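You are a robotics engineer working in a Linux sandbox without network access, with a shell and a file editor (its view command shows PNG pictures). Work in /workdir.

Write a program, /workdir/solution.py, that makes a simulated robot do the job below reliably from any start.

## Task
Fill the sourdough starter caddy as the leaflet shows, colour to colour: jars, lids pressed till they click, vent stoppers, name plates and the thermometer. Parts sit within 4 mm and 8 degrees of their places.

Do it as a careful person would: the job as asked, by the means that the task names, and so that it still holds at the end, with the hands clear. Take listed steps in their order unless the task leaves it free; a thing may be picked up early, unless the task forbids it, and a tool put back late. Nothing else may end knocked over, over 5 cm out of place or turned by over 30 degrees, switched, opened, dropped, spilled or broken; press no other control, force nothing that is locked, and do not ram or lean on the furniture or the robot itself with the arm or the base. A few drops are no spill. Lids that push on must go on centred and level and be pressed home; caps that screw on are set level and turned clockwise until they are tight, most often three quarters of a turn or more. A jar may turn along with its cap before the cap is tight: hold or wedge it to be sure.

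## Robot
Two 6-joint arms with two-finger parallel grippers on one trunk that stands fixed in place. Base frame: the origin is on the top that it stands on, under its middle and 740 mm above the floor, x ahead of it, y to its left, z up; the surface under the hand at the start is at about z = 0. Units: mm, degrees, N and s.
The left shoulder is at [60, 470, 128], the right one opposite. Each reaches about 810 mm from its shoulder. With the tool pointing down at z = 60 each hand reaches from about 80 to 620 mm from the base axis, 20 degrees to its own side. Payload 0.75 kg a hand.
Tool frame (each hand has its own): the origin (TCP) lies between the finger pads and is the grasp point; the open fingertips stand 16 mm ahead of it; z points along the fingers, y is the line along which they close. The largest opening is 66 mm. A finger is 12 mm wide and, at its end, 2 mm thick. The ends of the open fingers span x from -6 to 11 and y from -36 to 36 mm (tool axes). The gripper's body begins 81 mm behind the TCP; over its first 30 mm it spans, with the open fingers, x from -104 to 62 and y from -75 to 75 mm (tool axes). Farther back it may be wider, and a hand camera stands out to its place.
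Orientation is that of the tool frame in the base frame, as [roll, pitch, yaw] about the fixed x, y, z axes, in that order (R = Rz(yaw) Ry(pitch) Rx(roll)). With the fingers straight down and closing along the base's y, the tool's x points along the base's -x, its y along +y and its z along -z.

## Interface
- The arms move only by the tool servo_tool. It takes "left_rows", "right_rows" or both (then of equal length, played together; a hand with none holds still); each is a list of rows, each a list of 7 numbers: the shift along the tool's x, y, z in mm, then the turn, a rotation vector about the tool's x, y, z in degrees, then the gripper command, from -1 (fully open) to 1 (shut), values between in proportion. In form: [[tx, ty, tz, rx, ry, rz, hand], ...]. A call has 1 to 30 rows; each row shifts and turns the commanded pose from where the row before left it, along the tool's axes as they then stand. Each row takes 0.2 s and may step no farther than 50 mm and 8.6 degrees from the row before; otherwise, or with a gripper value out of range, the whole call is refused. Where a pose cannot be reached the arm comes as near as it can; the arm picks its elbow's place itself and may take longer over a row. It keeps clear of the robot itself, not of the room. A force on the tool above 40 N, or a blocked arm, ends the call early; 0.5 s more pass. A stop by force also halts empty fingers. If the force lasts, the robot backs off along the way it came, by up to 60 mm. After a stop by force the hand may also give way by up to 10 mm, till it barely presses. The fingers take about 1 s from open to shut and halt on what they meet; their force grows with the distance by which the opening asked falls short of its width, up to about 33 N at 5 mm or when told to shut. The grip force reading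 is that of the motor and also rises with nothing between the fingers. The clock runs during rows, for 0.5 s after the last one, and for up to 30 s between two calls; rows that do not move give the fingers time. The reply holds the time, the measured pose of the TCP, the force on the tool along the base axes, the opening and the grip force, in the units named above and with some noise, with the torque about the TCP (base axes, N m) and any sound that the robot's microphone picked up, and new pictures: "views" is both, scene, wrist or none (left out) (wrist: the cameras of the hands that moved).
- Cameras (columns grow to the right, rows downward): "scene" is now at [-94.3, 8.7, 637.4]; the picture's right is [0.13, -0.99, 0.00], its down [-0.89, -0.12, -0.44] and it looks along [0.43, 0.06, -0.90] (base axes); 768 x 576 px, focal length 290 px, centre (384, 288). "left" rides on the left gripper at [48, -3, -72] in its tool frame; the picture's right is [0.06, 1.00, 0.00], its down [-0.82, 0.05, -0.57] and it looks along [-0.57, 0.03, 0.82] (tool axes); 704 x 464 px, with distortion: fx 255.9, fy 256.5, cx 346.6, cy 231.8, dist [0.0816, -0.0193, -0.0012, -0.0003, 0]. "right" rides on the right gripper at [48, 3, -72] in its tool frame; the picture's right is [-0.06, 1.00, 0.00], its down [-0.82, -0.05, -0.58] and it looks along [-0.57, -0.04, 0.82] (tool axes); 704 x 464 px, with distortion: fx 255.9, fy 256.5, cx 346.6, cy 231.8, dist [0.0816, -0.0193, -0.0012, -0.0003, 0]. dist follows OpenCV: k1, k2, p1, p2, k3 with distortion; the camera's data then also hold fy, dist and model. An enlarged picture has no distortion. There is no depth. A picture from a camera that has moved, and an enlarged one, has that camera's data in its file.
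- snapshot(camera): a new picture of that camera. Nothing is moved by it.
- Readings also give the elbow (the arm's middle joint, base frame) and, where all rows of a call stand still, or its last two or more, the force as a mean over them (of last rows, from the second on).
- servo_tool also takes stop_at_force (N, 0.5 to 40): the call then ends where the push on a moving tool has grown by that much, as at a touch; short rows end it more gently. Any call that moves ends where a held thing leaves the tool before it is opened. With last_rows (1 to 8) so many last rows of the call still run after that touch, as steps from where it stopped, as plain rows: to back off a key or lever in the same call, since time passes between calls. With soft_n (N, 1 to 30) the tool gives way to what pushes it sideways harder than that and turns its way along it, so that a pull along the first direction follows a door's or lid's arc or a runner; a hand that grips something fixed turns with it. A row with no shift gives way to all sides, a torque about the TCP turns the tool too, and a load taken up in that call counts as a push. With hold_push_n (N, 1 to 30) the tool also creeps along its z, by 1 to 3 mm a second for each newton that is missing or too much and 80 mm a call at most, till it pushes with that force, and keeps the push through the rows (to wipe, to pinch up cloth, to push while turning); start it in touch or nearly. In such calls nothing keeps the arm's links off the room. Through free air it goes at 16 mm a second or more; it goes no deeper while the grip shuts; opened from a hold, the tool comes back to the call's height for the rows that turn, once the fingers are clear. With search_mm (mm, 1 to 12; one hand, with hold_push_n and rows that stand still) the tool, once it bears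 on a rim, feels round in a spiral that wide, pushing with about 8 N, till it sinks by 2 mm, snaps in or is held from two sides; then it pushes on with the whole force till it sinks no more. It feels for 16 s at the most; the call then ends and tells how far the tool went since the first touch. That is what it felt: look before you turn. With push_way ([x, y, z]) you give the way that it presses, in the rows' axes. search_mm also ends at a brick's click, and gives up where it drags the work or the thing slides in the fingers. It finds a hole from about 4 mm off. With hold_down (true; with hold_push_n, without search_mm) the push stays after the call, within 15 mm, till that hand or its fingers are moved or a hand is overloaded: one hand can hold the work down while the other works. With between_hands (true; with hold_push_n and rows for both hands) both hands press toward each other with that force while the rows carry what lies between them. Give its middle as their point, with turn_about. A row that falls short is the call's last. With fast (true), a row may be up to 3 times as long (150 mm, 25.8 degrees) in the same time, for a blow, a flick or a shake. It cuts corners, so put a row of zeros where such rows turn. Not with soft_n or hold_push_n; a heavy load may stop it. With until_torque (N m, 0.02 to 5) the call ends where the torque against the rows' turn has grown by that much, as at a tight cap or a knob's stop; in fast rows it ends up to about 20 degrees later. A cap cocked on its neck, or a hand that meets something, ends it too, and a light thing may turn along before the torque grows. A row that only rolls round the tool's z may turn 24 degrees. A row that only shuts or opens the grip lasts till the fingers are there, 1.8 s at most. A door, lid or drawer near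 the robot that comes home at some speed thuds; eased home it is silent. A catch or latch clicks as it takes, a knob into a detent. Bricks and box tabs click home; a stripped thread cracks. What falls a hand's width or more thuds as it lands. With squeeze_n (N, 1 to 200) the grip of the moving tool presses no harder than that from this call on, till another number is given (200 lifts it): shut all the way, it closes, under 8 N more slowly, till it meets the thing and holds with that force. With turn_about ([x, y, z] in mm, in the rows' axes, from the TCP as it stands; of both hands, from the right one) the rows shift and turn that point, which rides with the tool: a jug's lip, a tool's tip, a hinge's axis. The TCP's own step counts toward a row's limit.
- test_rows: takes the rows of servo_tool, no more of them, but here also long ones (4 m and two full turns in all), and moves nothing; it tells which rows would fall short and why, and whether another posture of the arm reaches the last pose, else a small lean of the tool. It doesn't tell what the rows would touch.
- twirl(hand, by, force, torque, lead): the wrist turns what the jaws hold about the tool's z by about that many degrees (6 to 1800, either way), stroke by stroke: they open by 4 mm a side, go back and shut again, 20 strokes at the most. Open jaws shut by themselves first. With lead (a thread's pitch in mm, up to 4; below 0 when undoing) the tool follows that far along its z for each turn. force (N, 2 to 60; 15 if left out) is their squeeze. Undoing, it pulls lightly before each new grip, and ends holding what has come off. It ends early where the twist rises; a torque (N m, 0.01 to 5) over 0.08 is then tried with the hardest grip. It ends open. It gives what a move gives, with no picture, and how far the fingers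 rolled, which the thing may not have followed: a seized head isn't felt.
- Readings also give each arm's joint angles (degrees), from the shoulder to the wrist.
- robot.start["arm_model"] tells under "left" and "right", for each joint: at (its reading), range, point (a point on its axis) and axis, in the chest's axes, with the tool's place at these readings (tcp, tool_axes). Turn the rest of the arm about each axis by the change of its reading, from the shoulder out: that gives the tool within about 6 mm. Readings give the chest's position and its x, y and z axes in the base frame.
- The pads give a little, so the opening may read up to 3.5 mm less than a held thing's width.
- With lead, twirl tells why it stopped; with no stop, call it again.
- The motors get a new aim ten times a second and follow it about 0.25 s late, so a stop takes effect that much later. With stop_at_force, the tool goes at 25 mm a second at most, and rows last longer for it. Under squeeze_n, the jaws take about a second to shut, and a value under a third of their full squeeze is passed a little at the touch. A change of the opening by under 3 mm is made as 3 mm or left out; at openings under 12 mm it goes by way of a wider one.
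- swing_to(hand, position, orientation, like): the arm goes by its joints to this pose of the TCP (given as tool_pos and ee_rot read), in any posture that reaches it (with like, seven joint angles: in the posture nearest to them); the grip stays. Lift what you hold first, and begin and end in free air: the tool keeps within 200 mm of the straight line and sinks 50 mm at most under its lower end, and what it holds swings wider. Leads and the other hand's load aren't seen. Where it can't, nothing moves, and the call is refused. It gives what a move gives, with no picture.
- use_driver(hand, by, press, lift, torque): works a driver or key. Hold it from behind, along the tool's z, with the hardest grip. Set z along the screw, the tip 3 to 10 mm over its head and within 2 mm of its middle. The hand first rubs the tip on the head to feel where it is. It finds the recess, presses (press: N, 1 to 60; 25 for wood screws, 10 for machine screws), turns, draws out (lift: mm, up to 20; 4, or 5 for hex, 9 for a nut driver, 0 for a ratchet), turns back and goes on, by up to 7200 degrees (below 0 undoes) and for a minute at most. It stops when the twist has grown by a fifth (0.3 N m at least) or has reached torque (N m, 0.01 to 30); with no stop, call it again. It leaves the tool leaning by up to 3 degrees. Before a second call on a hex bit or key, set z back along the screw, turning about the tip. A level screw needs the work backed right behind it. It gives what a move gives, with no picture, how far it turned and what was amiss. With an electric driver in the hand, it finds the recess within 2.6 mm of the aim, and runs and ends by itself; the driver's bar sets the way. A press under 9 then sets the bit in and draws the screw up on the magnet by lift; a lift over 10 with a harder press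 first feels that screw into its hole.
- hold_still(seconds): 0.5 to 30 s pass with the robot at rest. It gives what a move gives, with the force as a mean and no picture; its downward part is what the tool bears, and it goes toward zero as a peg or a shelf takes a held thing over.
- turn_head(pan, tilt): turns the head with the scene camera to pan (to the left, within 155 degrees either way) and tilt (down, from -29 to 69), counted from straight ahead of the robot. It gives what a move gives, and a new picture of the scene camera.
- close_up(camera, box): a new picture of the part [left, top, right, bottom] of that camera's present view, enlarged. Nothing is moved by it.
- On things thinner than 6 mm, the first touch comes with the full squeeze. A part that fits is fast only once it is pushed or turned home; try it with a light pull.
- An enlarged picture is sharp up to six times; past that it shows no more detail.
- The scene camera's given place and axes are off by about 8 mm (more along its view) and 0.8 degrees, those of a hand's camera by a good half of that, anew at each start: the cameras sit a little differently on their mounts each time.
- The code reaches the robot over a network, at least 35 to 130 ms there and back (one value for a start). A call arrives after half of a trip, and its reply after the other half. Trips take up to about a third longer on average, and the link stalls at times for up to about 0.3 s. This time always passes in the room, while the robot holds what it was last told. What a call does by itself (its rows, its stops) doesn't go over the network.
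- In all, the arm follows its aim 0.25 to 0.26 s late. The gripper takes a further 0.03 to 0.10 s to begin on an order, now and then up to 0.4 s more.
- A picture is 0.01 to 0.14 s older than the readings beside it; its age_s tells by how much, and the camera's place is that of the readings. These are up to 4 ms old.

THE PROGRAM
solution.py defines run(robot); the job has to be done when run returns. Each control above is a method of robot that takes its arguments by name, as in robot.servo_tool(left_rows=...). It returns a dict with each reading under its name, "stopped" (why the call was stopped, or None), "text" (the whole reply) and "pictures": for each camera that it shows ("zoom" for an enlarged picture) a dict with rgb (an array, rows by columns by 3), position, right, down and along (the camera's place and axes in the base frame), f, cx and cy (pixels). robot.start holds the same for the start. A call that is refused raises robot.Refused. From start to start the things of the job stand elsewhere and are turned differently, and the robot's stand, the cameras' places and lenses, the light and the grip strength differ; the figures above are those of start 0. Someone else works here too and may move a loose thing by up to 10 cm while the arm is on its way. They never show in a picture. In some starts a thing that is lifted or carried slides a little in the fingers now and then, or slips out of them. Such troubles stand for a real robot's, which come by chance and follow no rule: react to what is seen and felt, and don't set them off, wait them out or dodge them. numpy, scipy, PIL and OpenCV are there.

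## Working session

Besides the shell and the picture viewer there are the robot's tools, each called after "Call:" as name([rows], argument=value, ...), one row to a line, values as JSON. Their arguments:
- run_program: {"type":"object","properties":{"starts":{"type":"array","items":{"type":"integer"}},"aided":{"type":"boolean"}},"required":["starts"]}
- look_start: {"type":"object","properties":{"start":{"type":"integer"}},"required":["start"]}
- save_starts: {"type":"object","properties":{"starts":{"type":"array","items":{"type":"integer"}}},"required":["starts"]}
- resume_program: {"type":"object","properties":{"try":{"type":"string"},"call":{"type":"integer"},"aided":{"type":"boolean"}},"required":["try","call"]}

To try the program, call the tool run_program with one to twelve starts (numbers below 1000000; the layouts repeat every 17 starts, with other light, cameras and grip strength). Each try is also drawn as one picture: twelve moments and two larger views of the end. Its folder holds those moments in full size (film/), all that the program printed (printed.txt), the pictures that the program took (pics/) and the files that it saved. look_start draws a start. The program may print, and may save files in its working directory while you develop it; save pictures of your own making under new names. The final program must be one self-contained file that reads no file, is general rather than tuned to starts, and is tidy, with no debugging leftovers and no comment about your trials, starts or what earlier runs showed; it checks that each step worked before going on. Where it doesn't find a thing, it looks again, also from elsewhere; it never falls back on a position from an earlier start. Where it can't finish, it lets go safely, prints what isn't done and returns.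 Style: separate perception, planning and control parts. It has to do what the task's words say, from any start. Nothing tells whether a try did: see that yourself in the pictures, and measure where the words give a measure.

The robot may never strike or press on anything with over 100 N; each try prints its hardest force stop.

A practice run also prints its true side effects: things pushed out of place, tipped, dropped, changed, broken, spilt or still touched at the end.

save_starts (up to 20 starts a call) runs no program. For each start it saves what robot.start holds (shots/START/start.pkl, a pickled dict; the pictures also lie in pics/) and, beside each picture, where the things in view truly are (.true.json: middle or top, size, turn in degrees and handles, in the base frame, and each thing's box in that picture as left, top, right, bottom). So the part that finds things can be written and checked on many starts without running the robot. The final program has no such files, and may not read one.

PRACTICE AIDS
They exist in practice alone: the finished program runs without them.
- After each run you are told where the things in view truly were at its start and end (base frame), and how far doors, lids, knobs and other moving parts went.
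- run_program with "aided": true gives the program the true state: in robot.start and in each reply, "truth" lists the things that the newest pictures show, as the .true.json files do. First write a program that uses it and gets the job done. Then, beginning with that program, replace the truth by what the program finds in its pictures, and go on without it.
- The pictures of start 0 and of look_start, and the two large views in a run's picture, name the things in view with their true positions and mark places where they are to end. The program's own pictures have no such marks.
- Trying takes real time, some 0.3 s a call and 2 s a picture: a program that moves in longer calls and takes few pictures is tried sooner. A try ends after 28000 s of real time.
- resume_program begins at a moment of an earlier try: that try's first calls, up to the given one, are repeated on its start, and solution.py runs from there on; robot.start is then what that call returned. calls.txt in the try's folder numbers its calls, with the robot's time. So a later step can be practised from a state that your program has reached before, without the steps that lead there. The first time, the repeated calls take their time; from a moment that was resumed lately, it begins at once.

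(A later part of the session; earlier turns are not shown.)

```bash
cd /workdir && cat src/14_things.py src/20_vision.py src/30_find.py
```

```text
# ======================================================================================
# Models: the things of the job
# ======================================================================================

COLOURS = ("red", "yellow", "green", "blue")
STEPS = ("jar", "lid", "stopper", "plate", "thermometer")

# The caddy's frame lies on the table under its middle; x runs along the row, y to the tube.
PLACE_X = (-120.0, -40.0, 40.0, 120.0)
BOARD = box(163, 67, 0, 24)
RING_Y, RING_TOP, RING_INNER, RING_OUTER = 8.0, 40.0, 26.7, 31.0
SLOT_Y, SLOT_TOP, SLOT_INNER, SLOT_OUTER = -50.0, 34.0, (26.8, 3.3), (30.5, 6.4)
TUBE_Y, TUBE_TOP, TUBE_RADIUS = 52.5, 64.0, 7.0

# A part's frame lies in its middle with z up; a plate's face looks along -y.
SHAPES = {
    "jar": [drum(26, -39, 25), drum(23.7, 25, 39)],
    "lid": [drum(27.5, -9, 4.5), drum(10, 4.5, 9)],
    "stopper": [cone(3.5, 5, -13, -9), drum(5, -9, -3), drum(9, -3, 11.5), cone(9, 7.5, 11.5, 13)],
    "plate": [box(26, 2.5, -18, 18)],
    "thermometer": [cone(0.5, 2.5, -59, -55), drum(2.5, -55, 47), drum(17, 47, 59)],
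}
SUNK_SHAPES = {
    "plate": [box(26, 2.5, -5, 18)],
    "thermometer": [drum(2.5, -15, 47), drum(17, 47, 59)],
}
JAR_BAND, STARTER, VENT = drum(26.2, -33, 3), drum(23.5, -36, 7), drum(5, 0, 7)


# ======================================================================================
# Perception: pictures, colours and outlines
# ======================================================================================

def camera_pose(picture):
    u, _, v = np.linalg.svd(np.array([picture[axis] for axis in ("right", "down", "along")]).T)
    return frame(u @ v, picture["position"])


def sample(image, pixels, outside=0):
    flat = pixels.reshape(len(pixels), -1, 2).astype(np.float32)
    values = cv2.remap(image, flat, None, cv2.INTER_LINEAR, borderValue=outside)
    return values.reshape(pixels.shape[:-1] + image.shape[2:])


def paint(image, pixels, value, rim=0):
    """Fills the convex hull of some pixels, and a rim round it."""
    hull = cv2.convexHull(np.round(np.clip(pixels, -2e4, 2e4) * 8).astype(np.int32))
    cv2.fillConvexPoly(image, hull, value, cv2.LINE_8, 3)
    if rim:
        cv2.polylines(image, [hull], True, value, 2 * rim + 1, cv2.LINE_8, 3)


@dataclass
class View:
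    """A picture without distortion, with its lens and the pose of its camera."""
    rgb: np.ndarray
    focal: float
    centre: np.ndarray
    pose: np.ndarray
    blinds: list = field(default_factory=list)      # corners of the robot's pieces in the way
    joints: np.ndarray = None                       # of the arm that carries the camera
    opening: float = FULL_OPENING

    def depth(self, points):
        return (points - self.pose[:3, 3]) @ self.pose[:3, 2]

    def project(self, points):
        local = (points - self.pose[:3, 3]) @ self.pose[:3, :3]
        return self.focal * local[..., :2] / np.maximum(local[..., 2:], 5) + self.centre

    def rays(self, pixels):
        flat = (np.asarray(pixels, float) - self.centre) / self.focal
        return flat @ self.pose[:3, :2].T + self.pose[:3, 2]

    def at_height(self, pixels, height):
        rays = self.rays(pixels)
        return self.pose[:3, 3] + rays * (height - self.pose[2, 3]) / np.minimum(rays[..., 2:], -1e-3)

    def shows(self, points, margin=0):
        pixels, size = self.project(points), np.array(self.rgb.shape[1::-1])
        return ((pixels >= margin) & (pixels < size - margin)).all(-1) & (self.depth(points) > 20)

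    def cover(self, solids=()):
        """For each pixel, the depth beyond which the robot or one of the solids hides things."""
        cover = np.full(self.rgb.shape[:2], 1e4, np.float32)
        hulls = self.blinds + [solid.corners(16) for solid in solids]
        for corners in sorted(hulls, key=lambda corners: -self.depth(corners).mean()):
            if self.depth(corners).max() > 20:
                paint(cover, self.project(corners), float(self.depth(corners).mean()), rim=2)
        return cover


def ramp(value, start, end):
    return np.clip((value - start) / (end - start), 0, 1)


def likeness(rgb, cue):
    """How much each pixel looks like a colour or a material; a full step is 1."""
    red, green, blue = np.moveaxis(np.log(rgb.astype(np.float32) + 8), -1, 0)
    if cue == "red":
        return ramp(red - green, 0.55, 0.85) * ramp(green - blue, 0.6, 0.4)
    if cue == "yellow":
        return ramp(green - blue, 0.45, 0.85) * ramp(red - green, -0.15, 0)
    if cue == "green":
        return ramp(green - red, 0.15, 0.45) * ramp(green - blue, 0, 0.15)
    if cue == "blue":
        return ramp(blue - red, 0.35, 0.75) * ramp(blue - green, 0.05, 0.2)
    if cue == "wood":
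        return (ramp(red - green, 0.14, 0.3) * ramp(red - green, 0.8, 0.65)
                * ramp(green - blue, 0.7, 0.5) * ramp(green, 5.0, 4.8))
    if cue == "mat":
        return (ramp(blue - red, -0.1, 0.05) * ramp(blue - red, 0.55, 0.4)
                * ramp(green, 5.2, 5.05) * ramp(green, 3.9, 4.15) * ramp(green - blue, 0.15, 0.05))
    if cue == "white":
        return 3 * np.minimum(red, blue)
    if cue == "neutral":
        return -7 * (np.abs(red - green) + np.abs(green - blue))
    if cue == "steel":
        return 1.5 * (green + blue)
    if cue == "finger":
        return -2 * np.minimum(np.maximum(red, blue), 4.7)
    raise ValueError(cue)


@dataclass
class Edges:
    """Points on a thing's edges (its own frame) and the picture's normals toward the cue."""
    points: np.ndarray
    normals: np.ndarray
    cue: str = None
    weight: float = 1.0


def line(start, end, inward, count):
    start, end = np.asarray(start, float), np.asarray(end, float)
    points = start + (end - start) * (np.arange(count)[:, None] + 0.5) / count
    return np.stack(np.broadcast_arrays(points, unit(end - start), inward), 1)


def circle(centre, radius, inside, count):
    out = spokes(count)
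    return np.stack([centre + radius * out, np.cross(Z, out), -out if inside else out], 1)


def drawn_edges(view, pose, curves, cue, weight=1.0):
    """Edges along lines and circles: rows of (point, tangent, way to the cue's side)."""
    points, tangents, inward = np.moveaxis(np.concatenate(curves), 1, 0)
    pixels, ahead, aside = (view.project(placed(pose, points + 0.1 * step))
                            for step in (0, tangents, inward))
    normals = unit((ahead - pixels)[:, ::-1] * [1, -1])
    return Edges(points, normals * np.sign(((aside - pixels) * normals).sum(1))[:, None], cue, weight)


def silhouette(view, pose, solids, cue, weight=1.0, count=90):
    """Edges along the outline of a group of convex solids."""
    loops = []
    for solid in solids:
        corners = solid.corners()
        pixels = view.project(placed(pose, corners))
        order = cv2.convexHull(pixels.astype(np.float32), returnPoints=False)[:, 0]
        sides = pixels[np.roll(order, -1)] - pixels[order]
        loops.append((corners[order], pixels[order], length(sides), unit(sides[:, ::-1] * [-1, 1])))
    spacing = max(sum(loop[2].sum() for loop in loops) / count, 1.5)
    points, normals = [], []
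    for own, (corners, _, sizes, inward) in enumerate(loops):
        ends = np.r_[0, np.cumsum(sizes)]
        part, side = np.modf(np.interp(np.arange(spacing / 2, ends[-1], spacing), ends, range(len(ends))))
        side = side.astype(int) % len(corners)
        spots = corners[side] + part[:, None] * (np.roll(corners, -1, 0)[side] - corners[side])
        beyond = view.project(placed(pose, spots)) - 0.7 * inward[side]
        free = np.ones(len(spots), bool)
        for other, (_, pixels, _, walls) in enumerate(loops):
            if other != own:
                free &= (((beyond[:, None] - pixels) * walls).sum(-1) < 0).any(1)
        points.append(spots[free])
        normals.append(inward[side][free])
    return Edges(np.concatenate(points), np.concatenate(normals), cue, weight)


def match_edges(view, cover, pose, edges, span):
    """Seeks each edge within span pixels; gives where it lies, whether found, whether in sight."""
    points = placed(pose, edges.points)
    pixels = view.project(points)
    steps = np.arange(-2 * np.ceil(span) - 5, 2 * np.ceil(span) + 6) / 2
    probes = pixels[:, None] + steps[:, None] * edges.normals[:, None]
    clear = sample(cover, probes) > view.depth(points)[:, None]
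    clear &= ((probes > 1) & (probes < np.array(view.rgb.shape[1::-1]) - 2)).all(-1)
    rgb = sample(view.rgb, probes).astype(np.float32)
    contrast = length(rgb[:, 6:-2] - rgb[:, 2:-6])
    merit = contrast / (contrast + 30) * (contrast > 7) * (clear[:, 8:] & clear[:, :-8])
    if edges.cue:
        alike = np.array([likeness(rgb, cue) for cue in edges.cue.split(" or ")])
        merit *= np.clip((alike[..., 8:] - alike[..., :-8]).max(0), 0, 1)
    peaks = (contrast[:, 1:-1] >= contrast[:, :-2]) & (contrast[:, 1:-1] > contrast[:, 2:])
    merit = merit[:, 1:-1] * peaks * np.exp(-0.5 * (steps[5:-5] / span) ** 2)
    best, rows = merit.argmax(1), np.arange(len(points))
    before, peak, after = (contrast[rows, best + k] for k in range(3))
    offset = steps[5 + best] + 0.25 * (before - after) / np.minimum(before + after - 2 * peak, -1e-3)
    middle = len(steps) // 2
    in_sight = clear[:, middle - 4] & clear[:, middle + 4] & (view.depth(points) > 25)
    found = in_sight & (merit.max(1) > 0.06)
    return pixels + (offset * found)[:, None] * edges.normals, found, in_sight


@dataclass
class Fit:
    pose: np.ndarray
    support: float          # share of the edges in sight that the pictures bear out
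    count: float            # how many do
    covariance: np.ndarray


def fit_pose(views, outline, pose, spread, spans, solids=(), axes=np.eye(3), expected=None):
    """Moves a thing till its outline lies on the pictures' edges.

    spread holds the doubt of the expected pose (shift and turn along the axes), spans the
    search widths in pixels from round to round, solids whatever may hide the thing.
    """
    expected = pose if expected is None else expected
    covers = [view.cover(solids) for view in views]
    prior = np.kron(np.eye(2), axes.T) / np.asarray(spread, float)[:, None]
    prior = prior.T @ prior
    for span in spans:
        scale = max(span / 3, 0.7)
        matches = [(view, edges, *match_edges(view, cover, pose, edges, span))
                   for view, cover in zip(views, covers)
                   for edges in outline(view, pose) if len(edges.points)]
        for _ in range(4):
            information, pull = prior.copy(), prior @ difference(expected, pose)
            borne_out, in_sight = 0, 1e-6
            for view, edges, targets, found, visible in matches:
                points = placed(pose, edges.points)
                pixels = view.project(points)
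                misses = ((targets - pixels) * edges.normals).sum(1)
                slopes = ((view.project(points[:, None] + 0.01 * np.eye(3)) - pixels[:, None])
                          * edges.normals[:, None]).sum(-1) / 0.01
                slopes = np.c_[slopes, np.radians(np.cross(points - pose[:3, 3], slopes))]
                weights = edges.weight * found / (1 + (misses / (1.5 * scale)) ** 2) ** 2 / scale ** 2 / 3
                information += slopes.T @ (slopes * weights[:, None])
                pull += slopes.T @ (weights * misses)
                borne_out += edges.weight * (found & (np.abs(misses) < 2 * scale)).sum()
                in_sight += edges.weight * visible.sum()
            pose = nudged(pose, np.linalg.solve(information, pull))
    return Fit(pose, borne_out / in_sight, borne_out, np.linalg.inv(information))


def finger_outline(view, pose):
    curves = []
    for ends, inward, count in (([(-0.2, -0.1, 16), (7.7, -0.1, 16)], Y, 12),
                                ([(-1.2, -0.1, 16), (-25.2, 6.65, -50)], X + Y, 24),
                                ([(8.7, 2, 16), (20, 26.25, -40)], -X, 24)):
        for points, mirror in zip(on_fingers(ends, view.opening), (1, -1)):
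            curves.append(line(*points, inward * [1, mirror, 1], count))
    return [drawn_edges(view, pose, curves, "finger")]


def steel_curves():
    """The upper edges of the caddy's rings, slots and tube."""
    curves = [circle([0, TUBE_Y, TUBE_TOP], TUBE_RADIUS, True, 12)]
    for x in PLACE_X:
        curves += [circle([x, RING_Y, RING_TOP], RING_OUTER, True, 32),
                   circle([x, RING_Y, RING_TOP - 2], RING_INNER, False, 32)]
        slot = np.array([x, SLOT_Y, SLOT_TOP])
        for way, (half, inward) in itertools.product((1, -1), ((SLOT_INNER, 1), (SLOT_OUTER, -1))):
            side, end = slot + way * half[1] * Y, slot + way * half[0] * X
            curves += [line(side - 25 * X, side + 25 * X, way * inward * Y, 6),
                       line(end - (half[1] - 1) * Y, end + (half[1] - 1) * Y, way * inward * X, 2)]
    return curves


def slab_curves(slab, eye, count):
    """The upper edges of a box whose side faces are turned away from the eye, and the others."""
    far, near = [], []
    for out, half, along in ((X, slab.a, slab.b * Y), (-X, slab.a, slab.b * Y),
                             (Y, slab.b, slab.a * X), (-Y, slab.b, slab.a * X)):
        facing = eye @ out > half
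        middle = out * half + (slab.low if facing else slab.high) * Z
        (near if facing else far).append(line(middle - 0.96 * along, middle + 0.96 * along, -out, count))
    return far, near


def slab_outline(view, pose, slab, cue):
    far, near = slab_curves(slab, placed(inverse(pose), view.pose[:3, 3]), 24)
    return [drawn_edges(view, pose, curves, cue, weight)
            for curves, weight in ((far, 1.0), (near, 0.1)) if curves]


def caddy_outline(view, pose):
    return [drawn_edges(view, pose, steel_curves(), "steel")] + slab_outline(view, pose, BOARD, "wood")


def jar_outline(view, pose, colour):
    eye = placed(inverse(pose), view.pose[:3, 3])
    curves = []
    for height, inward in ((JAR_BAND.low, Z), (JAR_BAND.high, -Z)):
        rim = circle(height * Z, JAR_BAND.a, True, 72)
        rim[:, 2] = inward
        curves.append(rim[spokes(72) @ eye > JAR_BAND.a + 0.03 * length(eye)])
    if length(eye[:2]) > 1.1 * JAR_BAND.a:
        for way in (1, -1):
            out = about(Z, heading(eye) + way * np.degrees(np.arccos(JAR_BAND.a / length(eye[:2]))))[:, 0]
            curves.append(line(JAR_BAND.a * out + JAR_BAND.low * Z, JAR_BAND.a * out + JAR_BAND.high * Z, -out, 8))
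    return [drawn_edges(view, pose, curves, colour),
            drawn_edges(view, pose, [circle(STARTER.high * Z, STARTER.a, True, 36)], None, 0.4),
            silhouette(view, pose, SHAPES["jar"][1:], None, 0.3)]


def part_outline(kind, colour, sunk=False):
    """The outline function of a part; of a sunk one, the lower end is hidden in its holder."""
    shape = SUNK_SHAPES.get(kind, SHAPES[kind]) if sunk else SHAPES[kind]

    def outline(view, pose):
        if kind == "jar":
            return jar_outline(view, pose, colour)
        edges = silhouette(view, pose, shape, {"stopper": "white or neutral", "thermometer": None}.get(kind, colour), count=140)
        if sunk and kind in SUNK_SHAPES:
            free = edges.points[:, 2] > shape[0].low + 0.5
            edges.points, edges.normals = edges.points[free], edges.normals[free]
        if kind == "lid" and placed(inverse(pose), view.pose[:3, 3])[2] > 30:
            return [edges, drawn_edges(view, pose, [circle(VENT.high * Z, VENT.a, False, 24)], None, 0.5)]
        return [edges]

    return outline


# ======================================================================================
# Perception: finding things
# ======================================================================================

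def find_camera_mount(views, nominal):
    """The camera's pose in the tool frame, from views that are posed in the tool frame."""
    offsets = grid(range(-12, 13), range(-11, 12), range(-16, 17, 2))
    score = 0
    for view in views:
        edges, = finger_outline(view, np.eye(4))
        dark = cv2.GaussianBlur(likeness(view.rgb, "finger"), (0, 0), 2)
        pixels = view.project(edges.points[::2] + offsets[:, None])
        inside, outside = (sample(dark, pixels + way * edges.normals[::2], np.nan) for way in (3, -3))
        score = score + np.nansum(inside - outside, 1)
    fit = fit_pose(views, finger_outline, shift(offsets[score.argmax()]), [6] * 3 + [0.3] * 3, (6, 4, 2, 2))
    dbg('fingers', fit.support, difference(fit.pose, np.eye(4)))  #dbg
    return inverse(fit.pose) @ nominal if fit.support > 0.5 else None


def steel_on_wood(view, scale):
    """Bright lines next to wood, for a picture with about so many pixels to the mm."""
    steel = likeness(view.rgb, "steel")
    ridges = cv2.GaussianBlur(steel, (0, 0), 2 * scale) - cv2.GaussianBlur(steel, (0, 0), 6 * scale)
    wood = cv2.GaussianBlur(likeness(view.rgb, "wood"), (0, 0), 6 * scale)
    return np.clip(ridges, -0.5, 0.5) * np.minimum(3 * wood, 1) * (view.cover() > 5e3)


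def find_caddy_roughly_known(view, caddy, pivot):
    """The caddy in a view whose own pose may be off by some degrees about the pivot."""
    evidence = steel_on_wood(view, view.focal / length(caddy[:3, 3] - view.pose[:3, 3]))
    points = placed(caddy, np.concatenate(steel_curves())[::3, 0])
    angles = np.arange(-8.75, 9, 1.25)
    swings = shift(pivot) @ frame(turn(grid(angles, angles, angles))) @ shift(-pivot)
    fits = []
    for rise in (-8, 0, 8):
        score = sample(evidence, view.project(placed(swings, points + rise * Z))).sum(1)
        fits += [fit_pose([view], caddy_outline, swing @ shift(rise * Z) @ caddy, [30] * 3 + [5] * 3, (9, 6, 4, 3, 2))
                 for swing in swings[np.argsort(-score)[:2]]]
    return max(fits, key=lambda fit: fit.count)
```

```bash
cd /workdir && cat src/60_control.py dev/hooks.py dev/tlib.py dev/dims.py mont.py
```

```text
# ======================================================================================
# Control: the link to the robot, and one arm
# ======================================================================================

class Link:
    """Passes calls to the robot and keeps its newest readings."""

    def __init__(self, robot):
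        self.robot = robot
        self.readings = robot.start
        self.sounds = []

    def call(self, name, **arguments):
        reply = getattr(self.robot, name)(**arguments)
        if "left_tool_pos" in reply:
            self.readings = reply
        self.sounds += [reply["heard"]] if reply.get("heard") else []
        return reply

    def close_up(self, camera, box):
        return self.call("close_up", camera=camera, box=[int(edge) for edge in box])["pictures"]["zoom"]


class Trouble(Exception):
    """A step did not go as planned."""


class Arm:
    """Moves one arm through joint angles, allowing for its sag and for the play from friction."""

    PLAY = np.array([0.16, 0.3, 0.05, 0.15, 0.16, 0.2])
    PLAY_PER_LEVER = np.array([0, 0.1, 0.09, 0.1, 0.18, 0])
    SAG_PER_LEVER = np.array([0, 0.16, 0.08, 0.25, 0.12, 0])
    STIFFNESS = np.array([43, 265, 227, 10.4, 37, 10.4]) * 1000 * np.radians(1) ** 2

    def __init__(self, link, side):
        self.link, self.side = link, side
        camera = camera_pose(link.call("snapshot", camera=side)["pictures"][side])
        self.model = ArmModel(side, inverse(forward(side, self.joints)[0]) @ camera)
        self.aim = self.joints              # the joint angles that the motors were last sent to
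        self.lean = np.zeros(6)             # the way in which each joint was last driven
        self.bias = np.zeros(6)             # what the model of sag and play leaves unexplained
        self.grip = 1 - 2 * min(self.opening, FULL_OPENING) / FULL_OPENING
        self.gain = np.ones(3, np.float32)  # evens out the camera's colour cast

    def reading(self, name):
        return self.link.readings[f"{self.side}_{name}"]

    @property
    def opening(self):
        return self.reading("width")

    @property
    def lift_force(self):
        return self.reading("contact_force")[2]

    @property
    def joints(self):
        """The joint readings, made finer with the reading of the tool's position."""
        joints = np.delete(self.reading("joint angles"), 2)
        if self.side == "left":
            joints = joints * [-1, 1, 1, -1, 1, -1]
        slopes = jacobian(self.side, joints)
        miss = self.reading("tool_pos") - forward(self.side, joints)[0][:3, 3]
        return joints + slopes.T @ np.linalg.solve(slopes @ slopes.T + np.eye(3), miss)

    @property
    def tool(self):
        return self.model.tool(self.joints)

    def lead(self, joints):
        """How far the aim must be ahead of the joints to keep them going as they lean."""
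        lever = -jacobian(self.side, joints, (0, 0, -110))[2]
        return self.lean * (self.PLAY + self.PLAY_PER_LEVER * np.abs(lever)) - self.SAG_PER_LEVER * lever

    def send(self, aims, **options):
        """Plays rows that lead through the aims, splitting those that are too long."""
        path = [self.aim]
        for aim in aims:
            step = difference(*forward(self.side, [aim, path[-1]])[0])
            path.extend(np.linspace(path[-1], aim, int(max(length(step[:3]) / 45, length(step[3:]) / 7.5)) + 2)[1:])
        poses = forward(self.side, path)[0]
        steps = inverse(poses[:-1]) @ poses[1:]
        rows = np.c_[steps[:, :3, 3], turn_vector(steps[:, :3, :3]), np.full(len(steps), self.grip)]
        for first in range(0, len(rows), 30):
            reply = self.link.call("servo_tool", **{f"{self.side}_rows": rows[first:first + 30].tolist()}, **options)
            self.aim = path[min(first + 30, len(rows))]
            if reply["stopped"] or "out of reach" in reply["text"]:
                self.aim, self.bias = self.joints, np.zeros(6)
                raise Trouble(reply["stopped"] or "the arm fell short")

    def drive(self, goals, free=True, slack=0.05):
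        """Takes the joints through some angles, a row each; in free air it learns from the miss."""
        aims, reached, driven = [], self.joints, np.zeros(6, bool)
        for goal in goals:
            moves = np.abs(goal - reached) > slack
            self.lean = np.where(moves, np.sign(goal - reached), self.lean)
            reached, driven = np.where(moves, goal, reached), driven | moves
            aims.append(np.where(driven, reached + self.bias + self.lead(reached), self.aim))
        self.send(aims)
        if free:
            self.bias = np.where(driven, self.aim - self.joints - self.lead(self.joints), self.bias).clip(-2, 2)

    def follow(self, waypoints, pace=25.0, free=True):
        """Drives through joint waypoints at up to so many mm a row, easing in and out."""
        path = np.vstack([self.joints, waypoints])
        path = np.vstack([path[:1]] + [np.linspace(a, b, 13)[1:] for a, b in zip(path, path[1:])])
        poses = forward(self.side, path)[0]
        steps = inverse(poses[:-1]) @ poses[1:]
        effort = np.max([length(steps[:, :3, 3]) / pace, length(turn_vector(steps[:, :3, :3])) / 7,
                         np.abs(np.diff(path, axis=0)).max(1) / 12], 0)
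        effort = np.r_[0, np.cumsum(effort + 1e-6)]
        rows = np.arange(int(effort[-1] + min(effort[-1], 2.5)) + 1)
        progress = np.cumsum(np.minimum(np.minimum(rows + 1, rows[::-1] + 0.6), 3))
        progress = progress / progress[-1] * effort[-1]
        self.drive(np.array([np.interp(progress, effort, angles) for angles in path.T]).T, free)

    def move(self, pose, pace=12.0, free=True):
        """Takes the tool to a nearby pose along a straight line."""
        start = self.tool
        shares = np.linspace(0, 1, 5)[1:, None]
        self.follow(self.model.joints(nudged(start, shares * difference(pose, start))), pace, free)

    def nudge(self, point, miss, weights, free=True):
        """Shifts a point of the tool with as few joints as will do, since each moves in jerks."""
        joints = self.joints
        slopes = self.model.slopes(joints, point) * weights[:, None]
        best = (np.inf, None)
        for count in (1, 2, 3):
            for chosen in map(list, itertools.combinations(range(5), count)):
                part = slopes[:, chosen]
                step = np.linalg.solve(part.T @ part + 0.2 * np.eye(count), part.T @ (miss * weights))
                jerk = np.where(np.sign(step) == self.lean[chosen], 1, 1.5) * np.array([0.04, 0.1, 0.1, 0.14, 0.1])[chosen]
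                cost = length(part @ step - miss * weights) ** 2 + ((part * jerk) ** 2).sum() + 0.2 * step @ step
                best = min(best, (cost, np.eye(6)[:, chosen] @ step), key=lambda option: option[0])
        self.drive([joints + best[1]], free, slack=1e-3)

    def settle(self, pose, point, sideways, upward, tries=10):
        """Brings a point of the tool to where the pose has it, within the two tolerances."""
        log = []  #dbg
        for attempt in range(tries + 1):
            miss = placed(pose, point) - placed(self.tool, point)
            log.append(str(miss))  #dbg
            askew = length(difference(pose, self.tool)[3:]) > 1.3
            if attempt == tries or (length(miss[:2]) < sideways * (1 + attempt / 10) and abs(miss[2]) < upward and not askew):
                break
            if askew or length(miss[:2]) > 4 or abs(miss[2]) > 8:
                self.move(pose, pace=6)
            else:
                miss[2] *= abs(miss[2]) > 0.8 * upward
                self.nudge(point, miss, np.array([1, 1, min(1, 2 * sideways / upward)]))
        dbg('  settle', len(log) - 1, ' '.join(log), difference(self.tool, pose)[3:])  #dbg
        return miss

    def set_grip(self, opening, **options):
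        self.grip = float(np.clip(1 - 2 * opening / FULL_OPENING, -1, 1))
        self.send([self.aim], **options)

    def look(self, box=(112, 20, 592, 336)):
        """A view from the hand's camera."""
        picture = self.link.close_up(self.side, box)
        joints = backward(self.side, camera_pose(picture) @ inverse(self.model.nominal_camera))
        tool, opening = self.model.tool(joints), min(self.opening, FULL_OPENING)
        return View(picture["rgb"] * self.gain, picture["f"], np.array([picture["cx"], picture["cy"]]) - 0.5,
                    tool @ self.model.camera, [placed(tool, hull) for hull in finger_hulls(opening)],
                    joints, opening)



# ---------------------------------------------------------------- development hooks
import sys, os, time, pickle, json, glob
np.set_printoptions(precision=1, suppress=True, linewidth=200)
_LOG=[None]; _CLOCK=[0,0]
def dbg(*a):
    s=' '.join('%.2f'%x if isinstance(x,(float,np.floating)) else str(x) for x in a)
    if _LOG[0]: _LOG[0].write('%d t%.0f %s\n'%(_CLOCK[1],_CLOCK[0],s))
    elif os.environ.get('V'): print(s)
class Spy:
    def __init__(s,robot):
        s._r=robot; s.start=robot.start; s.Refused=robot.Refused; _LOG[0]=open('log.txt','w',buffering=1); s._f=open('log.pkl','wb'); s._put('start',{},robot.start); s.truth=robot.start.get('truth')
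    def _put(s,name,kw,r):
        q=dict(r); q['pictures']={c:{k:v for k,v in p.items() if k!='rgb'} for c,p in r.get('pictures',{}).items()}
        pickle.dump((name,kw,q),s._f); s._f.flush()
    def __getattr__(s,name):
        def f(**kw):
            r=getattr(s._r,name)(**kw); _CLOCK[1]+=1; _CLOCK[0]=r.get('clock',_CLOCK[0]); s._put(name,kw,r)
            if r.get('truth'): s.truth=r['truth']
            return r
        return f
def loadlog(run):
    f=open(run+'/log.pkl','rb'); o=[]
    while True:
        try: o.append(pickle.load(f))
        except Exception: return o
def loadpic(f):
    j=json.load(open(f[:-4]+'.json')); im=cv2.imread(f)[...,::-1].copy()
    if 'dist' in j:
        K=np.array([[j['f'],0,j['cx']-.5],[0,j['fy'],j['cy']-.5],[0,0,1]]); K2=K.copy(); K2[0,0]=K2[1,1]=j['f']=j['f']*1.1
        im=cv2.undistort(im,K,np.array(j['dist'],float),None,K2)
    j['rgb']=im; return j
def overlay(view,pose,outline,im=None,col=(255,0,255),k=1):
    if im is None: im=cv2.resize(np.ascontiguousarray(np.clip(view.rgb,0,255).astype(np.uint8)[...,::-1]),None,fx=k,fy=k)
    for e in outline(view,pose):
        for u in view.project(placed(pose,e.points)):
            cv2.circle(im,tuple(int(x) for x in np.clip(((u+.5)*k-.5)*4,-9999,9999).round()),3,col,-1,cv2.LINE_8,2)
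    return im
def down(p,yaw=0,beta=0,roll=0):
    return frame(about(Z,yaw)@about(Y,-beta)@about(X,roll)@np.diag([-1.,1,-1]),p)
def tru(robot,name,near=None):
    c=[t for t in robot.truth if name in t['name']]
    if near is not None: c.sort(key=lambda t:length(np.array(t['centre'])-near))
    return c[0] if c else None
def showtruth(robot,name,near=None):
    robot.snapshot(camera='scene'); t=tru(robot,name,near)
    dbg('   TRUTH',name,t and (t['centre'],t['yaw'],t['tilt'])); return t
def extra(r): return {k:v for k,v in r.items() if not k.startswith(('left_','right_','chest','head','clock','text','pictures','truth','left joints','right joints')) and v}
def rep(a,tag,r=None):
    dbg(tag,a.tool[:3,3],'lag',(a.aim-a.joints).round(2).tolist(),'F',a.reading('contact_force'),'w',a.reading('width'),extra(r) if r else '')
def go(a,T,pace=35): a.follow([a.model.joints(T)],pace)
def calib(a,C):
    s=1 if a.side=='left' else -1; c=C[:3,3]; to=heading(c-SHOULDER[a.side])
    vs=[]
    go(a,down([300,s*330,200],to))
    for w in (30,66):
        a.set_grip(w); v=a.look(); v.pose=a.model.nominal_camera; v.blinds=[]; vs.append(v)
    a.model.camera=find_camera_mount(vs,a.model.nominal_camera); S=[]
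    for yaw,beta,roll,d,off in ((0,0,0,170,0),(60,-20,0,150,-40),(100,-30,0,160,-60),(30,20,0,200,0),(0,-30,0,130,-90),(-40,15,0,190,0),(-100,-30,0,160,-60),(-60,-15,0,140,-40)):
        T=down([0,0,0],to+yaw,beta,roll); cam=T@a.model.camera
        T[:3,3]=c+[0,0,35]+off*about(Z,to)[:,0]-cam[:3,3]-cam[:3,2]*(d+50); T[2,3]=max(T[2,3],140)
        while a.model.joints(T)[2]<45: T[:3,3]-=5*about(Z,to)[:,0]
        r=go(a,T); v=a.look()
        f=find_caddy_roughly_known(v,C,a.tool[:3,3]); tool=a.model.tool(v.joints)
        if f.support>.5 and f.count>80:
            S.append((v.joints,inverse(tool)@f.pose,f.covariance)); e=a.model.calibrate(S,C)
        dbg('cal',v.joints.round(0),f.support,f.count,difference(f.pose,C))
    dbg('errors',a.model.errors,e)

def pick(a,p,yaw,beta=0,w=66,sq=200,pt=FINGERTIP):
    T=down([0,0,0],yaw,beta); T[:3,3]=p-placed(T,pt)
    go(a,shift([0,0,170-T[2,3]])@T); a.set_grip(w); a.move(shift(35*Z)@T,20); a.settle(shift(35*Z)@T,pt,1,4)
    a.move(shift(3*Z)@T,pace=8); a.settle(T,pt,1,1,4)
    a.set_grip(0,squeeze_n=sq); rep(a,'gripped'); G=a.tool
    a.move(shift([0,0,190-T[2,3]])@T,pace=20); rep(a,'lifted')
    return G
def sink(a,point,step,n):
    o=[]
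    for i in range(n):
        J=a.model.slopes(a.joints,point); a.send([a.aim-np.eye(6)[1]*step/J[2,1]]); o.append('%s F%.0f'%(placed(a.tool,point),a.lift_force))
    dbg('  sink',' '.join(o))
import sol
from sol import *
from scipy.spatial import cKDTree
sys.path.insert(0,'/workdir'); from mont import mont
def fitdims(obs,g,setter,outline_of,iters=6,spread=[3]*3+[1]*3,spans=(4,2),sig=2):
    keys=list(g); g0=dict(g)
    for it in range(iters):
        A=np.eye(len(keys))/sig**2; b=np.array([g[k]-g0[k] for k in keys])/sig**2; sup=[]
        for o in obs:
            setter(g); v=o['v']; ol=outline_of(o); f=fit_pose([v],ol,o['T'],o.get('spread',spread),spans if it>1 else (8,5,4),expected=o['E']); o['T']=f.pose; sup.append(f.support); cov=v.cover(); M=[]
            for e in ol(v,f.pose):
                if len(e.points)==0: M.append(None); continue
                t,fo,_=match_edges(v,cov,f.pose,e,3 if it>1 else 7); M.append((t[fo],v.project(placed(f.pose,e.points[fo])),e.normals[fo]))
            def res(x):
                setter({k:g[k]+d for k,d in zip(keys,x[6:])}); T=nudged(f.pose,x[:6]); r=[]
                for e,m in zip(outline_of(o)(v,T),M):
                    if m is None or not len(m[0]): continue
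                    u=v.project(placed(T,e.points)); i=cKDTree(np.c_[u,e.normals*5]).query(np.c_[m[1],m[2]*5])[1]; r.append(((u[i]-m[0])*m[2]).sum(1)*e.weight**.5)
                return np.r_[np.concatenate(r)*1.5,difference(T,o['E'])/o.get('spread',spread)]
            n=6+len(keys); r=res(np.zeros(n)); J=np.array([(res(e*1e-3)-r)/1e-3 for e in np.eye(n)]).T; w=1/(1+(r/(1 if it>1 else 4))**2)*(abs(J).max(1)<60); w[-6:]=1
            H=J.T@(J*w[:,None]); q=J.T@(w*r); K=H[6:,:6]@np.linalg.inv(H[:6,:6]); A+=H[6:,6:]-K@H[:6,6:]; b+=q[6:]-K@q[:6]
        d=-np.linalg.solve(A,b); g={k:round(float(g[k]+x),2) for k,x in zip(keys,d)}
    setter(g); print(g,np.round(sup,2).tolist()); return g
def fileview(f,pose=None):
    p=loadpic(f); return View(p['rgb'].astype(np.float32),p['f'],np.array([p['cx'],p['cy']])-.5,camera_pose(p) if pose is None else pose)
def axis_pose(a,b,c): return frame(turn_between(Z,unit(b-a)),c)
if __name__=='__main__':
    D=[(n,p,View(**v)) for n,p,v in pickle.load(open(glob.glob('../runs/015*/views.pkl')[0],'rb'))]; ims=[]
    def coarse(v,ol,T):
        return max((fit_pose([v],ol,shift([x,y,0])@T,[9,9,1,.5,.5,5],(12,8,5,3,2)) for x in (-5,0,5) for y in (-5,0,5)),key=lambda f:f.count).pose
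    def show(obs,f): ims.extend(overlay(o['v'],o['T'],f(o)) for o in obs)
    P='../runs/006_start12/pics/'
    def lying(f,a,b,za,zb,ol):
        v=fileview(P+f); a=v.at_height(np.array(a)/.9,za); b=v.at_height(np.array(b)/.9,zb); T=axis_pose(a,b,(a+b)/2)
        T=fit_pose([v],ol,T,[9]*3+[3]*3,(20,12,8,5,3)).pose; return dict(v=v,T=T,E=T,spread=[9]*3+[3]*3)
    obs=[]
    for n,p,v in D:
        if n=='jar':
            c='blue' if p[0]<200 else 'red'; T=coarse(v,part_outline('jar',c),shift(p)); obs.append(dict(v=v,T=T,E=shift(np.r_[T[:2,3],p[2]]),c=c,spread=[2,2,1,.4,.4,1]))
    obs.append({**lying('055_zoom.png',(270,140),(545,240),26,26,part_outline('jar','blue')),'c':'blue'})
    def st(g):
        SHAPES['jar']=[drum(26,-39,0),drum(26,g['b1'],g['sh']),drum(g['nr'],g['sh'],39)]; sol.JAR_BAND=drum(g['br'],g['b0'],g['b1']); sol.STARTER=drum(g['sr'],-36,g['sz'])
    f=lambda o:part_outline('jar',o['c'])
    fitdims(obs,dict(sh=25,nr=23.7,br=26.2,b0=-33,b1=3,sr=23.5,sz=8),st,f); show([obs[1],obs[-1]],f)
    for kind,c in (('lid','yellow'),('stopper',None)):
        obs=[]; f=lambda o:part_outline(kind,c)
        for n,p,v in D:
            if n==kind: T=coarse(v,f(0),shift(p)); obs.append(dict(v=v,T=T,E=shift(np.r_[T[:2,3],p[2]]),spread=[2,2,1,.4,.4,1]))
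        if kind=='lid':
            def st(g): SHAPES['lid']=[drum(27.5,-9,g['z1']),cone(27.5,g['r2'],g['z1'],g['z2']),drum(10,g['z2'],9)]; sol.VENT=drum(g['vr'],0,g['vz'])
            fitdims(obs,dict(z1=3,r2=26.5,z2=4.2,vr=5,vz=7),st,f); show(obs[1:2],f)
        else:
            obs.append(lying('005_zoom.png',(382,113),(180,145),9,9,f(0)))
            def st(g): SHAPES['stopper']=[cone(g['r0'],g['r1'],-13,g['z1']),drum(g['r1'],g['z1'],g['z2']),drum(9,g['z2'],g['z3']),cone(9,g['r3'],g['z3'],13)]
            fitdims(obs,dict(r0=3.5,r1=5,z1=-9,z2=-3,z3=11.3,r3=7.5),st,f); show([obs[1],obs[-1]],f)
        print([difference(o['T'],o['E'])[2:5] for o in obs])
    f=lambda o:part_outline('thermometer',None); obs=[lying('007_zoom.png',(516,132),(100,242),1,17,f(0))]
    for n,p,v in D:
        if n=='thermometer':
            T=max((fit_pose([v],f(0),frame(about(Z,a)@about(Y,82),p),[9,9,1,.5,.5,5],(25,16,8,5,3,2)) for a in (-88,-85,-82,92,95,98)),key=lambda f:f.count).pose; obs.append(dict(v=v,T=T,E=T,spread=[2,2,1,.6,.6,1]))
    def st(g): SHAPES['thermometer']=[cone(g['r0'],g['r1'],-59,g['z1']),drum(g['r1'],g['z1'],g['z2']),drum(17,g['z2'],g['z3'])]
    fitdims(obs,dict(r0=.7,r1=2.5,z1=-55,z2=47,z3=58),st,f); show(obs[:2],f)
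    C=frame(about(Z,-83),[263,-7,0]); obs=[dict(v=v,T=C,E=C) for n,p,v in D if n=='caddy']
    cal=pickle.load(open('../runs/014_start15/cal.pkl','rb')); fs=sorted(glob.glob('../runs/014_start15/pics/*zoom.png'))
    for side,s,ff in (('left',cal[0],fs[12:20]),('right',cal[1],fs[2:10])):
        m=ArmModel(side,s[2]); m.errors,m.camera=s[:2]
        for x in ff:
            v=fileview(x); t=m.tool(backward(side,v.pose@inverse(s[2]))); v.pose=t@m.camera; v.blinds=[placed(t,h) for h in finger_hulls(66)]; obs.append(dict(v=v,T=C,E=C))
    def st(g):
        sol.RING_Y,sol.RING_TOP,sol.RING_INNER,sol.RING_OUTER,sol.SLOT_Y,sol.SLOT_TOP,sol.TUBE_Y,sol.TUBE_TOP,sol.TUBE_RADIUS=[g[k] for k in 'ry rz ri ro sy sz ty tz tr'.split()]
        sol.SLOT_INNER=(g['sl'],g['si']); sol.SLOT_OUTER=(g['slo'],g['so']); sol.BOARD=box(g['L'],g['W'],0,24)
    fitdims(obs,dict(ry=8,rz=40,ri=26.7,ro=31,sy=-50,sz=34,ty=52.5,tz=64,tr=7,sl=26.8,si=3.3,slo=30.5,so=6.4,L=163,W=67),st,lambda o:caddy_outline,4); show(obs[1:3],lambda o:caddy_outline)
    mont('../v/f.png',3,.8,ims)
#!/usr/bin/env python3
"""mont.py out cols scale files..."""
import sys, cv2, numpy as np, os
def mont(out, cols, scale, files, label=True):
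    ims=[]
    for f in files:
        im=cv2.imread(f) if isinstance(f,str) else f
        if im is None: continue
        if scale!=1: im=cv2.resize(im,None,fx=scale,fy=scale,interpolation=cv2.INTER_AREA)
        if label and isinstance(f,str):
            cv2.putText(im,os.path.basename(f)[:-4],(3,14),0,0.5,(0,0,0),3); cv2.putText(im,os.path.basename(f)[:-4],(3,14),0,0.5,(0,255,255),1)
        ims.append(im)
    h=max(i.shape[0] for i in ims); w=max(i.shape[1] for i in ims)
    rows=(len(ims)+cols-1)//cols
    M=np.zeros((rows*h,cols*w,3),np.uint8)
    for k,i in enumerate(ims):
        M[k//cols*h:k//cols*h+i.shape[0],k%cols*w:k%cols*w+i.shape[1]]=i
    cv2.imwrite(out,M)
if __name__=='__main__':
    mont(sys.argv[1],int(sys.argv[2]),float(sys.argv[3]),sys.argv[4:])
```

```bash
cd /workdir && cat build.sh; cat src/00_head.py src/10_geometry.py src/12_robot.py
```

```text
#!/bin/bash
# build.sh            -> dev/sol.py (library with debug lines)
# build.sh final      -> solution.py without debug lines
# build.sh tail.py    -> solution.py = debug build + dev/hooks.py + tail
cd /workdir
cat src/*.py > dev/sol.py; cat dev/hooks.py >> dev/sol.py
if [ "$1" = final ]; then cat src/*.py | grep -v '#dbg' > solution.py
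elif [ -n "$1" ]; then cat dev/sol.py $1 > solution.py; fi
"""Fills the sourdough starter caddy: jars, lids, vent stoppers, name plates, thermometer.

The file has five parts: models (geometry, the robot, the things of the job), perception,
planning, control, and the job itself.  Units are mm, degrees and N.  A pose is a 4 x 4 matrix.
"""
import itertools
from dataclasses import dataclass, field

import cv2
import numpy as np
from scipy.optimize import least_squares
from scipy.spatial.transform import Rotation

cv2.setNumThreads(1)

# ======================================================================================
# Models: geometry
# ======================================================================================

X, Y, Z = np.eye(3)


def frame(rotation=np.eye(3), position=(0, 0, 0)):
    rotation, position = np.asarray(rotation, float), np.asarray(position, float)
    pose = np.zeros(np.broadcast_shapes(rotation.shape[:-2], position.shape[:-1]) + (4, 4))
    pose[..., :3, :3], pose[..., :3, 3], pose[..., 3, 3] = rotation, position, 1
    return pose


def shift(offset):
    return frame(position=offset)


def turn(vector):
    """Rotation matrices of rotation vectors."""
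    vector = np.asarray(vector, float)
    matrices = Rotation.from_rotvec(np.radians(vector.reshape(-1, 3))).as_matrix()
    return matrices.reshape(vector.shape[:-1] + (3, 3))


def about(axis, angle):
    """Rotation matrices about one unit axis."""
    angle = np.radians(np.asarray(angle, float))[..., None, None]
    cross = np.array([[0, -axis[2], axis[1]], [axis[2], 0, -axis[0]], [-axis[1], axis[0], 0]])
    return np.eye(3) + np.sin(angle) * cross + (1 - np.cos(angle)) * (cross @ cross)


def turn_vector(rotation):
    return np.degrees(Rotation.from_matrix(rotation).as_rotvec())


def turn_between(a, b):
    """The least rotation that takes the direction a to b."""
    return turn(unit(np.cross(a, b)) * angle_between(a, b))


def inverse(pose):
    back = np.swapaxes(pose[..., :3, :3], -1, -2)
    return frame(back, -(back @ pose[..., :3, 3:])[..., 0])


def placed(pose, points):
    """Points given in a pose's frame, in the frame that the pose is given in."""
    points = np.asarray(points, float)
    if points.ndim == 1:
        return pose[..., :3, :3] @ points + pose[..., :3, 3]
    return points @ np.swapaxes(pose[..., :3, :3], -1, -2) + pose[..., None, :3, 3]


def length(vector):
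    return np.linalg.norm(vector, axis=-1)


def unit(vector):
    return vector / (length(vector)[..., None] + 1e-12)


def angle_between(a, b):
    return np.degrees(np.arccos(np.clip((unit(a) * unit(b)).sum(-1), -1, 1)))


def heading(vector):
    return np.degrees(np.arctan2(vector[..., 1], vector[..., 0]))


def difference(pose, other):
    """Shift and turn, as six numbers, that lead from the other pose to this one."""
    return np.r_[pose[:3, 3] - other[:3, 3], turn_vector(pose[:3, :3] @ other[:3, :3].T)]


def nudged(pose, step):
    return frame(turn(step[..., 3:]) @ pose[:3, :3], pose[:3, 3] + step[..., :3])


def spokes(count):
    """Level unit vectors, evenly spread round the circle."""
    return about(Z, np.arange(count) * 360 / count)[:, :, 0]


def grid(*values):
    return np.array(list(itertools.product(*values)), float)


@dataclass
class Solid:
    """A box (half sizes x, y) or a round piece (foot and top radius) between two heights."""
    is_round: bool
    a: float
    b: float
    low: float
    high: float
    pose: np.ndarray = field(default_factory=frame)

    def at(self, pose):
        return Solid(self.is_round, self.a, self.b, self.low, self.high, pose @ self.pose)

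    def corners(self, count=48):
        if self.is_round:
            ring = spokes(count)
            points = np.r_[self.a * ring + self.low * Z, self.b * ring + self.high * Z]
        else:
            points = grid((-self.a, self.a), (-self.b, self.b), (self.low, self.high))
        return placed(self.pose, points)

    def distance(self, points):
        """Signed distance of points from the solid; a cone counts as a cylinder."""
        local = (points - self.pose[:3, 3]) @ self.pose[:3, :3]
        x, y = local[..., 0], local[..., 1]
        over = np.abs(local[..., 2] - (self.low + self.high) / 2) - (self.high - self.low) / 2
        if self.is_round:
            side = np.sqrt(x * x + y * y) - max(self.a, self.b)
        else:
            side = self._join(np.abs(x) - self.a, np.abs(y) - self.b)
        return self._join(side, over)

    @staticmethod
    def _join(a, b):
        return np.where((a > 0) & (b > 0), np.sqrt(a * a + b * b), np.maximum(a, b))


def box(half_x, half_y, low, high, x=0, y=0):
    return Solid(False, half_x, half_y, low, high, shift([x, y, 0]))


def drum(radius, low, high, x=0, y=0):
    return Solid(True, radius, radius, low, high, shift([x, y, 0]))


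def cone(foot_radius, top_radius, low, high):
    return Solid(True, foot_radius, top_radius, low, high)


# ======================================================================================
# Models: the robot
# ======================================================================================

SHOULDER = {"left": np.array([60, 470, 128.0]), "right": np.array([60, -470, 128.0])}
UPPER_ARM, UPPER_ARM_BEND, FOREARM, HAND_LENGTH = 305.85, 11.227, 300.0, 199.7
FULL_OPENING = 66.0
FINGERTIP = np.array([3.5, 0, 16.0])        # midway between the fingers' ends, tool frame


def forward(side, joints):
    """Tool pose, wrist and elbow for waist, shoulder, elbow, forearm, pitch and roll angles."""
    q = np.moveaxis(np.asarray(joints, float), -1, 0)
    waist = about(Z, q[0])
    elbow = SHOULDER[side] + UPPER_ARM * (waist @ about(Y, q[1] + UPPER_ARM_BEND))[..., 2]
    forearm = waist @ about(Y, q[1] + q[2])
    wrist = elbow + FOREARM * forearm[..., 2]
    hand = forearm @ about(Z, q[3]) @ about(Y, q[4]) @ about(Z, q[5])
    return frame(hand, wrist + HAND_LENGTH * hand[..., 2]), wrist, elbow


def backward(side, pose):
    """Joint angles for tool poses; the elbow comes out straight where they are too far."""
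    reach = pose[..., :3, 3] - HAND_LENGTH * pose[..., :3, 2] - SHOULDER[side]
    cosine = (length(reach) ** 2 - UPPER_ARM ** 2 - FOREARM ** 2) / (2 * UPPER_ARM * FOREARM)
    bend = np.arccos(np.clip(cosine, -1, 1))
    lean = (np.arctan2(length(reach[..., :2]), reach[..., 2])
            - np.arctan2(FOREARM * np.sin(bend), UPPER_ARM + FOREARM * np.cos(bend)))
    forearm = about(Z, heading(reach)) @ about(Y, np.degrees(lean + bend))
    hand = np.swapaxes(forearm, -1, -2) @ pose[..., :3, :3]
    return np.stack([heading(reach),
                     np.degrees(lean) - UPPER_ARM_BEND,
                     np.degrees(bend) + UPPER_ARM_BEND,
                     heading(hand[..., 2]),
                     angle_between(hand[..., 2], Z),
                     np.degrees(np.arctan2(hand[..., 2, 1], -hand[..., 2, 0]))], -1)


def jacobian(side, joints, point=(0, 0, 0)):
    """How far a point of the tool moves for a degree at each joint."""
    spots = placed(forward(side, joints + np.r_[np.zeros((1, 6)), 1e-3 * np.eye(6)])[0], point)
    return (spots[1:] - spots[0]).T / 1e-3


class ArmModel:
    """Where the tool and its camera truly are for the joint angles that the motors read."""

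    SPREAD = np.array([1.5, 1, 1, 2, 2.5, 10, 10, 2, 2, 2, 2, 1, 1, 5])

    def __init__(self, side, camera):
        self.side = side
        self.nominal_camera = camera        # in the tool frame, as the robot reports it
        self.camera = camera
        self.errors = np.zeros(14)          # five joint offsets, base shift, tool shift and turn

    def tool(self, joints, errors=None):
        offsets, base, tool = self._split(self.errors if errors is None else errors)
        return base @ forward(self.side, joints + offsets)[0] @ tool

    def joints(self, pose):
        offsets, base, tool = self._split(self.errors)
        return backward(self.side, inverse(base) @ pose @ inverse(tool)) - offsets

    def slopes(self, joints, point):
        offsets, _, tool = self._split(self.errors)
        return jacobian(self.side, joints + offsets, placed(tool, point))

    def calibrate(self, sightings, landmark):
        """Fits the errors to (joints, landmark in the tool frame, its covariance) triples."""
        joints, seen, covariances = map(np.array, zip(*sightings))
        floor = np.diag([0.3] * 3 + [0.1] * 3) ** 2
        weights = np.linalg.inv(np.linalg.cholesky(covariances + floor))

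        def residuals(errors):
            misses = [weight @ difference(pose, landmark)
                      for weight, pose in zip(weights, self.tool(joints, errors) @ seen)]
            return np.r_[np.concatenate(misses), errors / self.SPREAD]

        self.errors = least_squares(residuals, self.errors, loss="soft_l1", f_scale=2).x
        return length((self.tool(joints) @ seen)[:, :3, 3] - landmark[:3, 3])

    @staticmethod
    def _split(errors):
        return np.r_[errors[:5], 0], shift(errors[5:8]), frame(turn(errors[11:]), errors[8:11])


def on_fingers(points, opening):
    """Points given as (x, outward from the inner face, z) on both fingers, in the tool frame."""
    points = np.asarray(points, float) + opening / 2 * Y
    return [points, points * [1, -1, 1]]


def finger_hulls(opening):
    """Corners of convex pieces that cover the fingers as the hand's camera sees them."""
    wedge = [(-1.2, 0, 16), (8.7, 0, 16), (-1.2, 2, 16), (8.7, 2, 16), (24.5, 0, -44),
             (20, 26.2, -40), (-31, 8, -64), (-17, 0, -64), (-17, 38, -64), (25, 37, -62)]
    root = [(x, out, z) for out in (0, 34)
            for x, z in ((25, -45), (31, -52), (32.5, -58), (29, -62), (10, -62))]
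    return on_fingers(wedge, opening) + on_fingers(root, opening)
```

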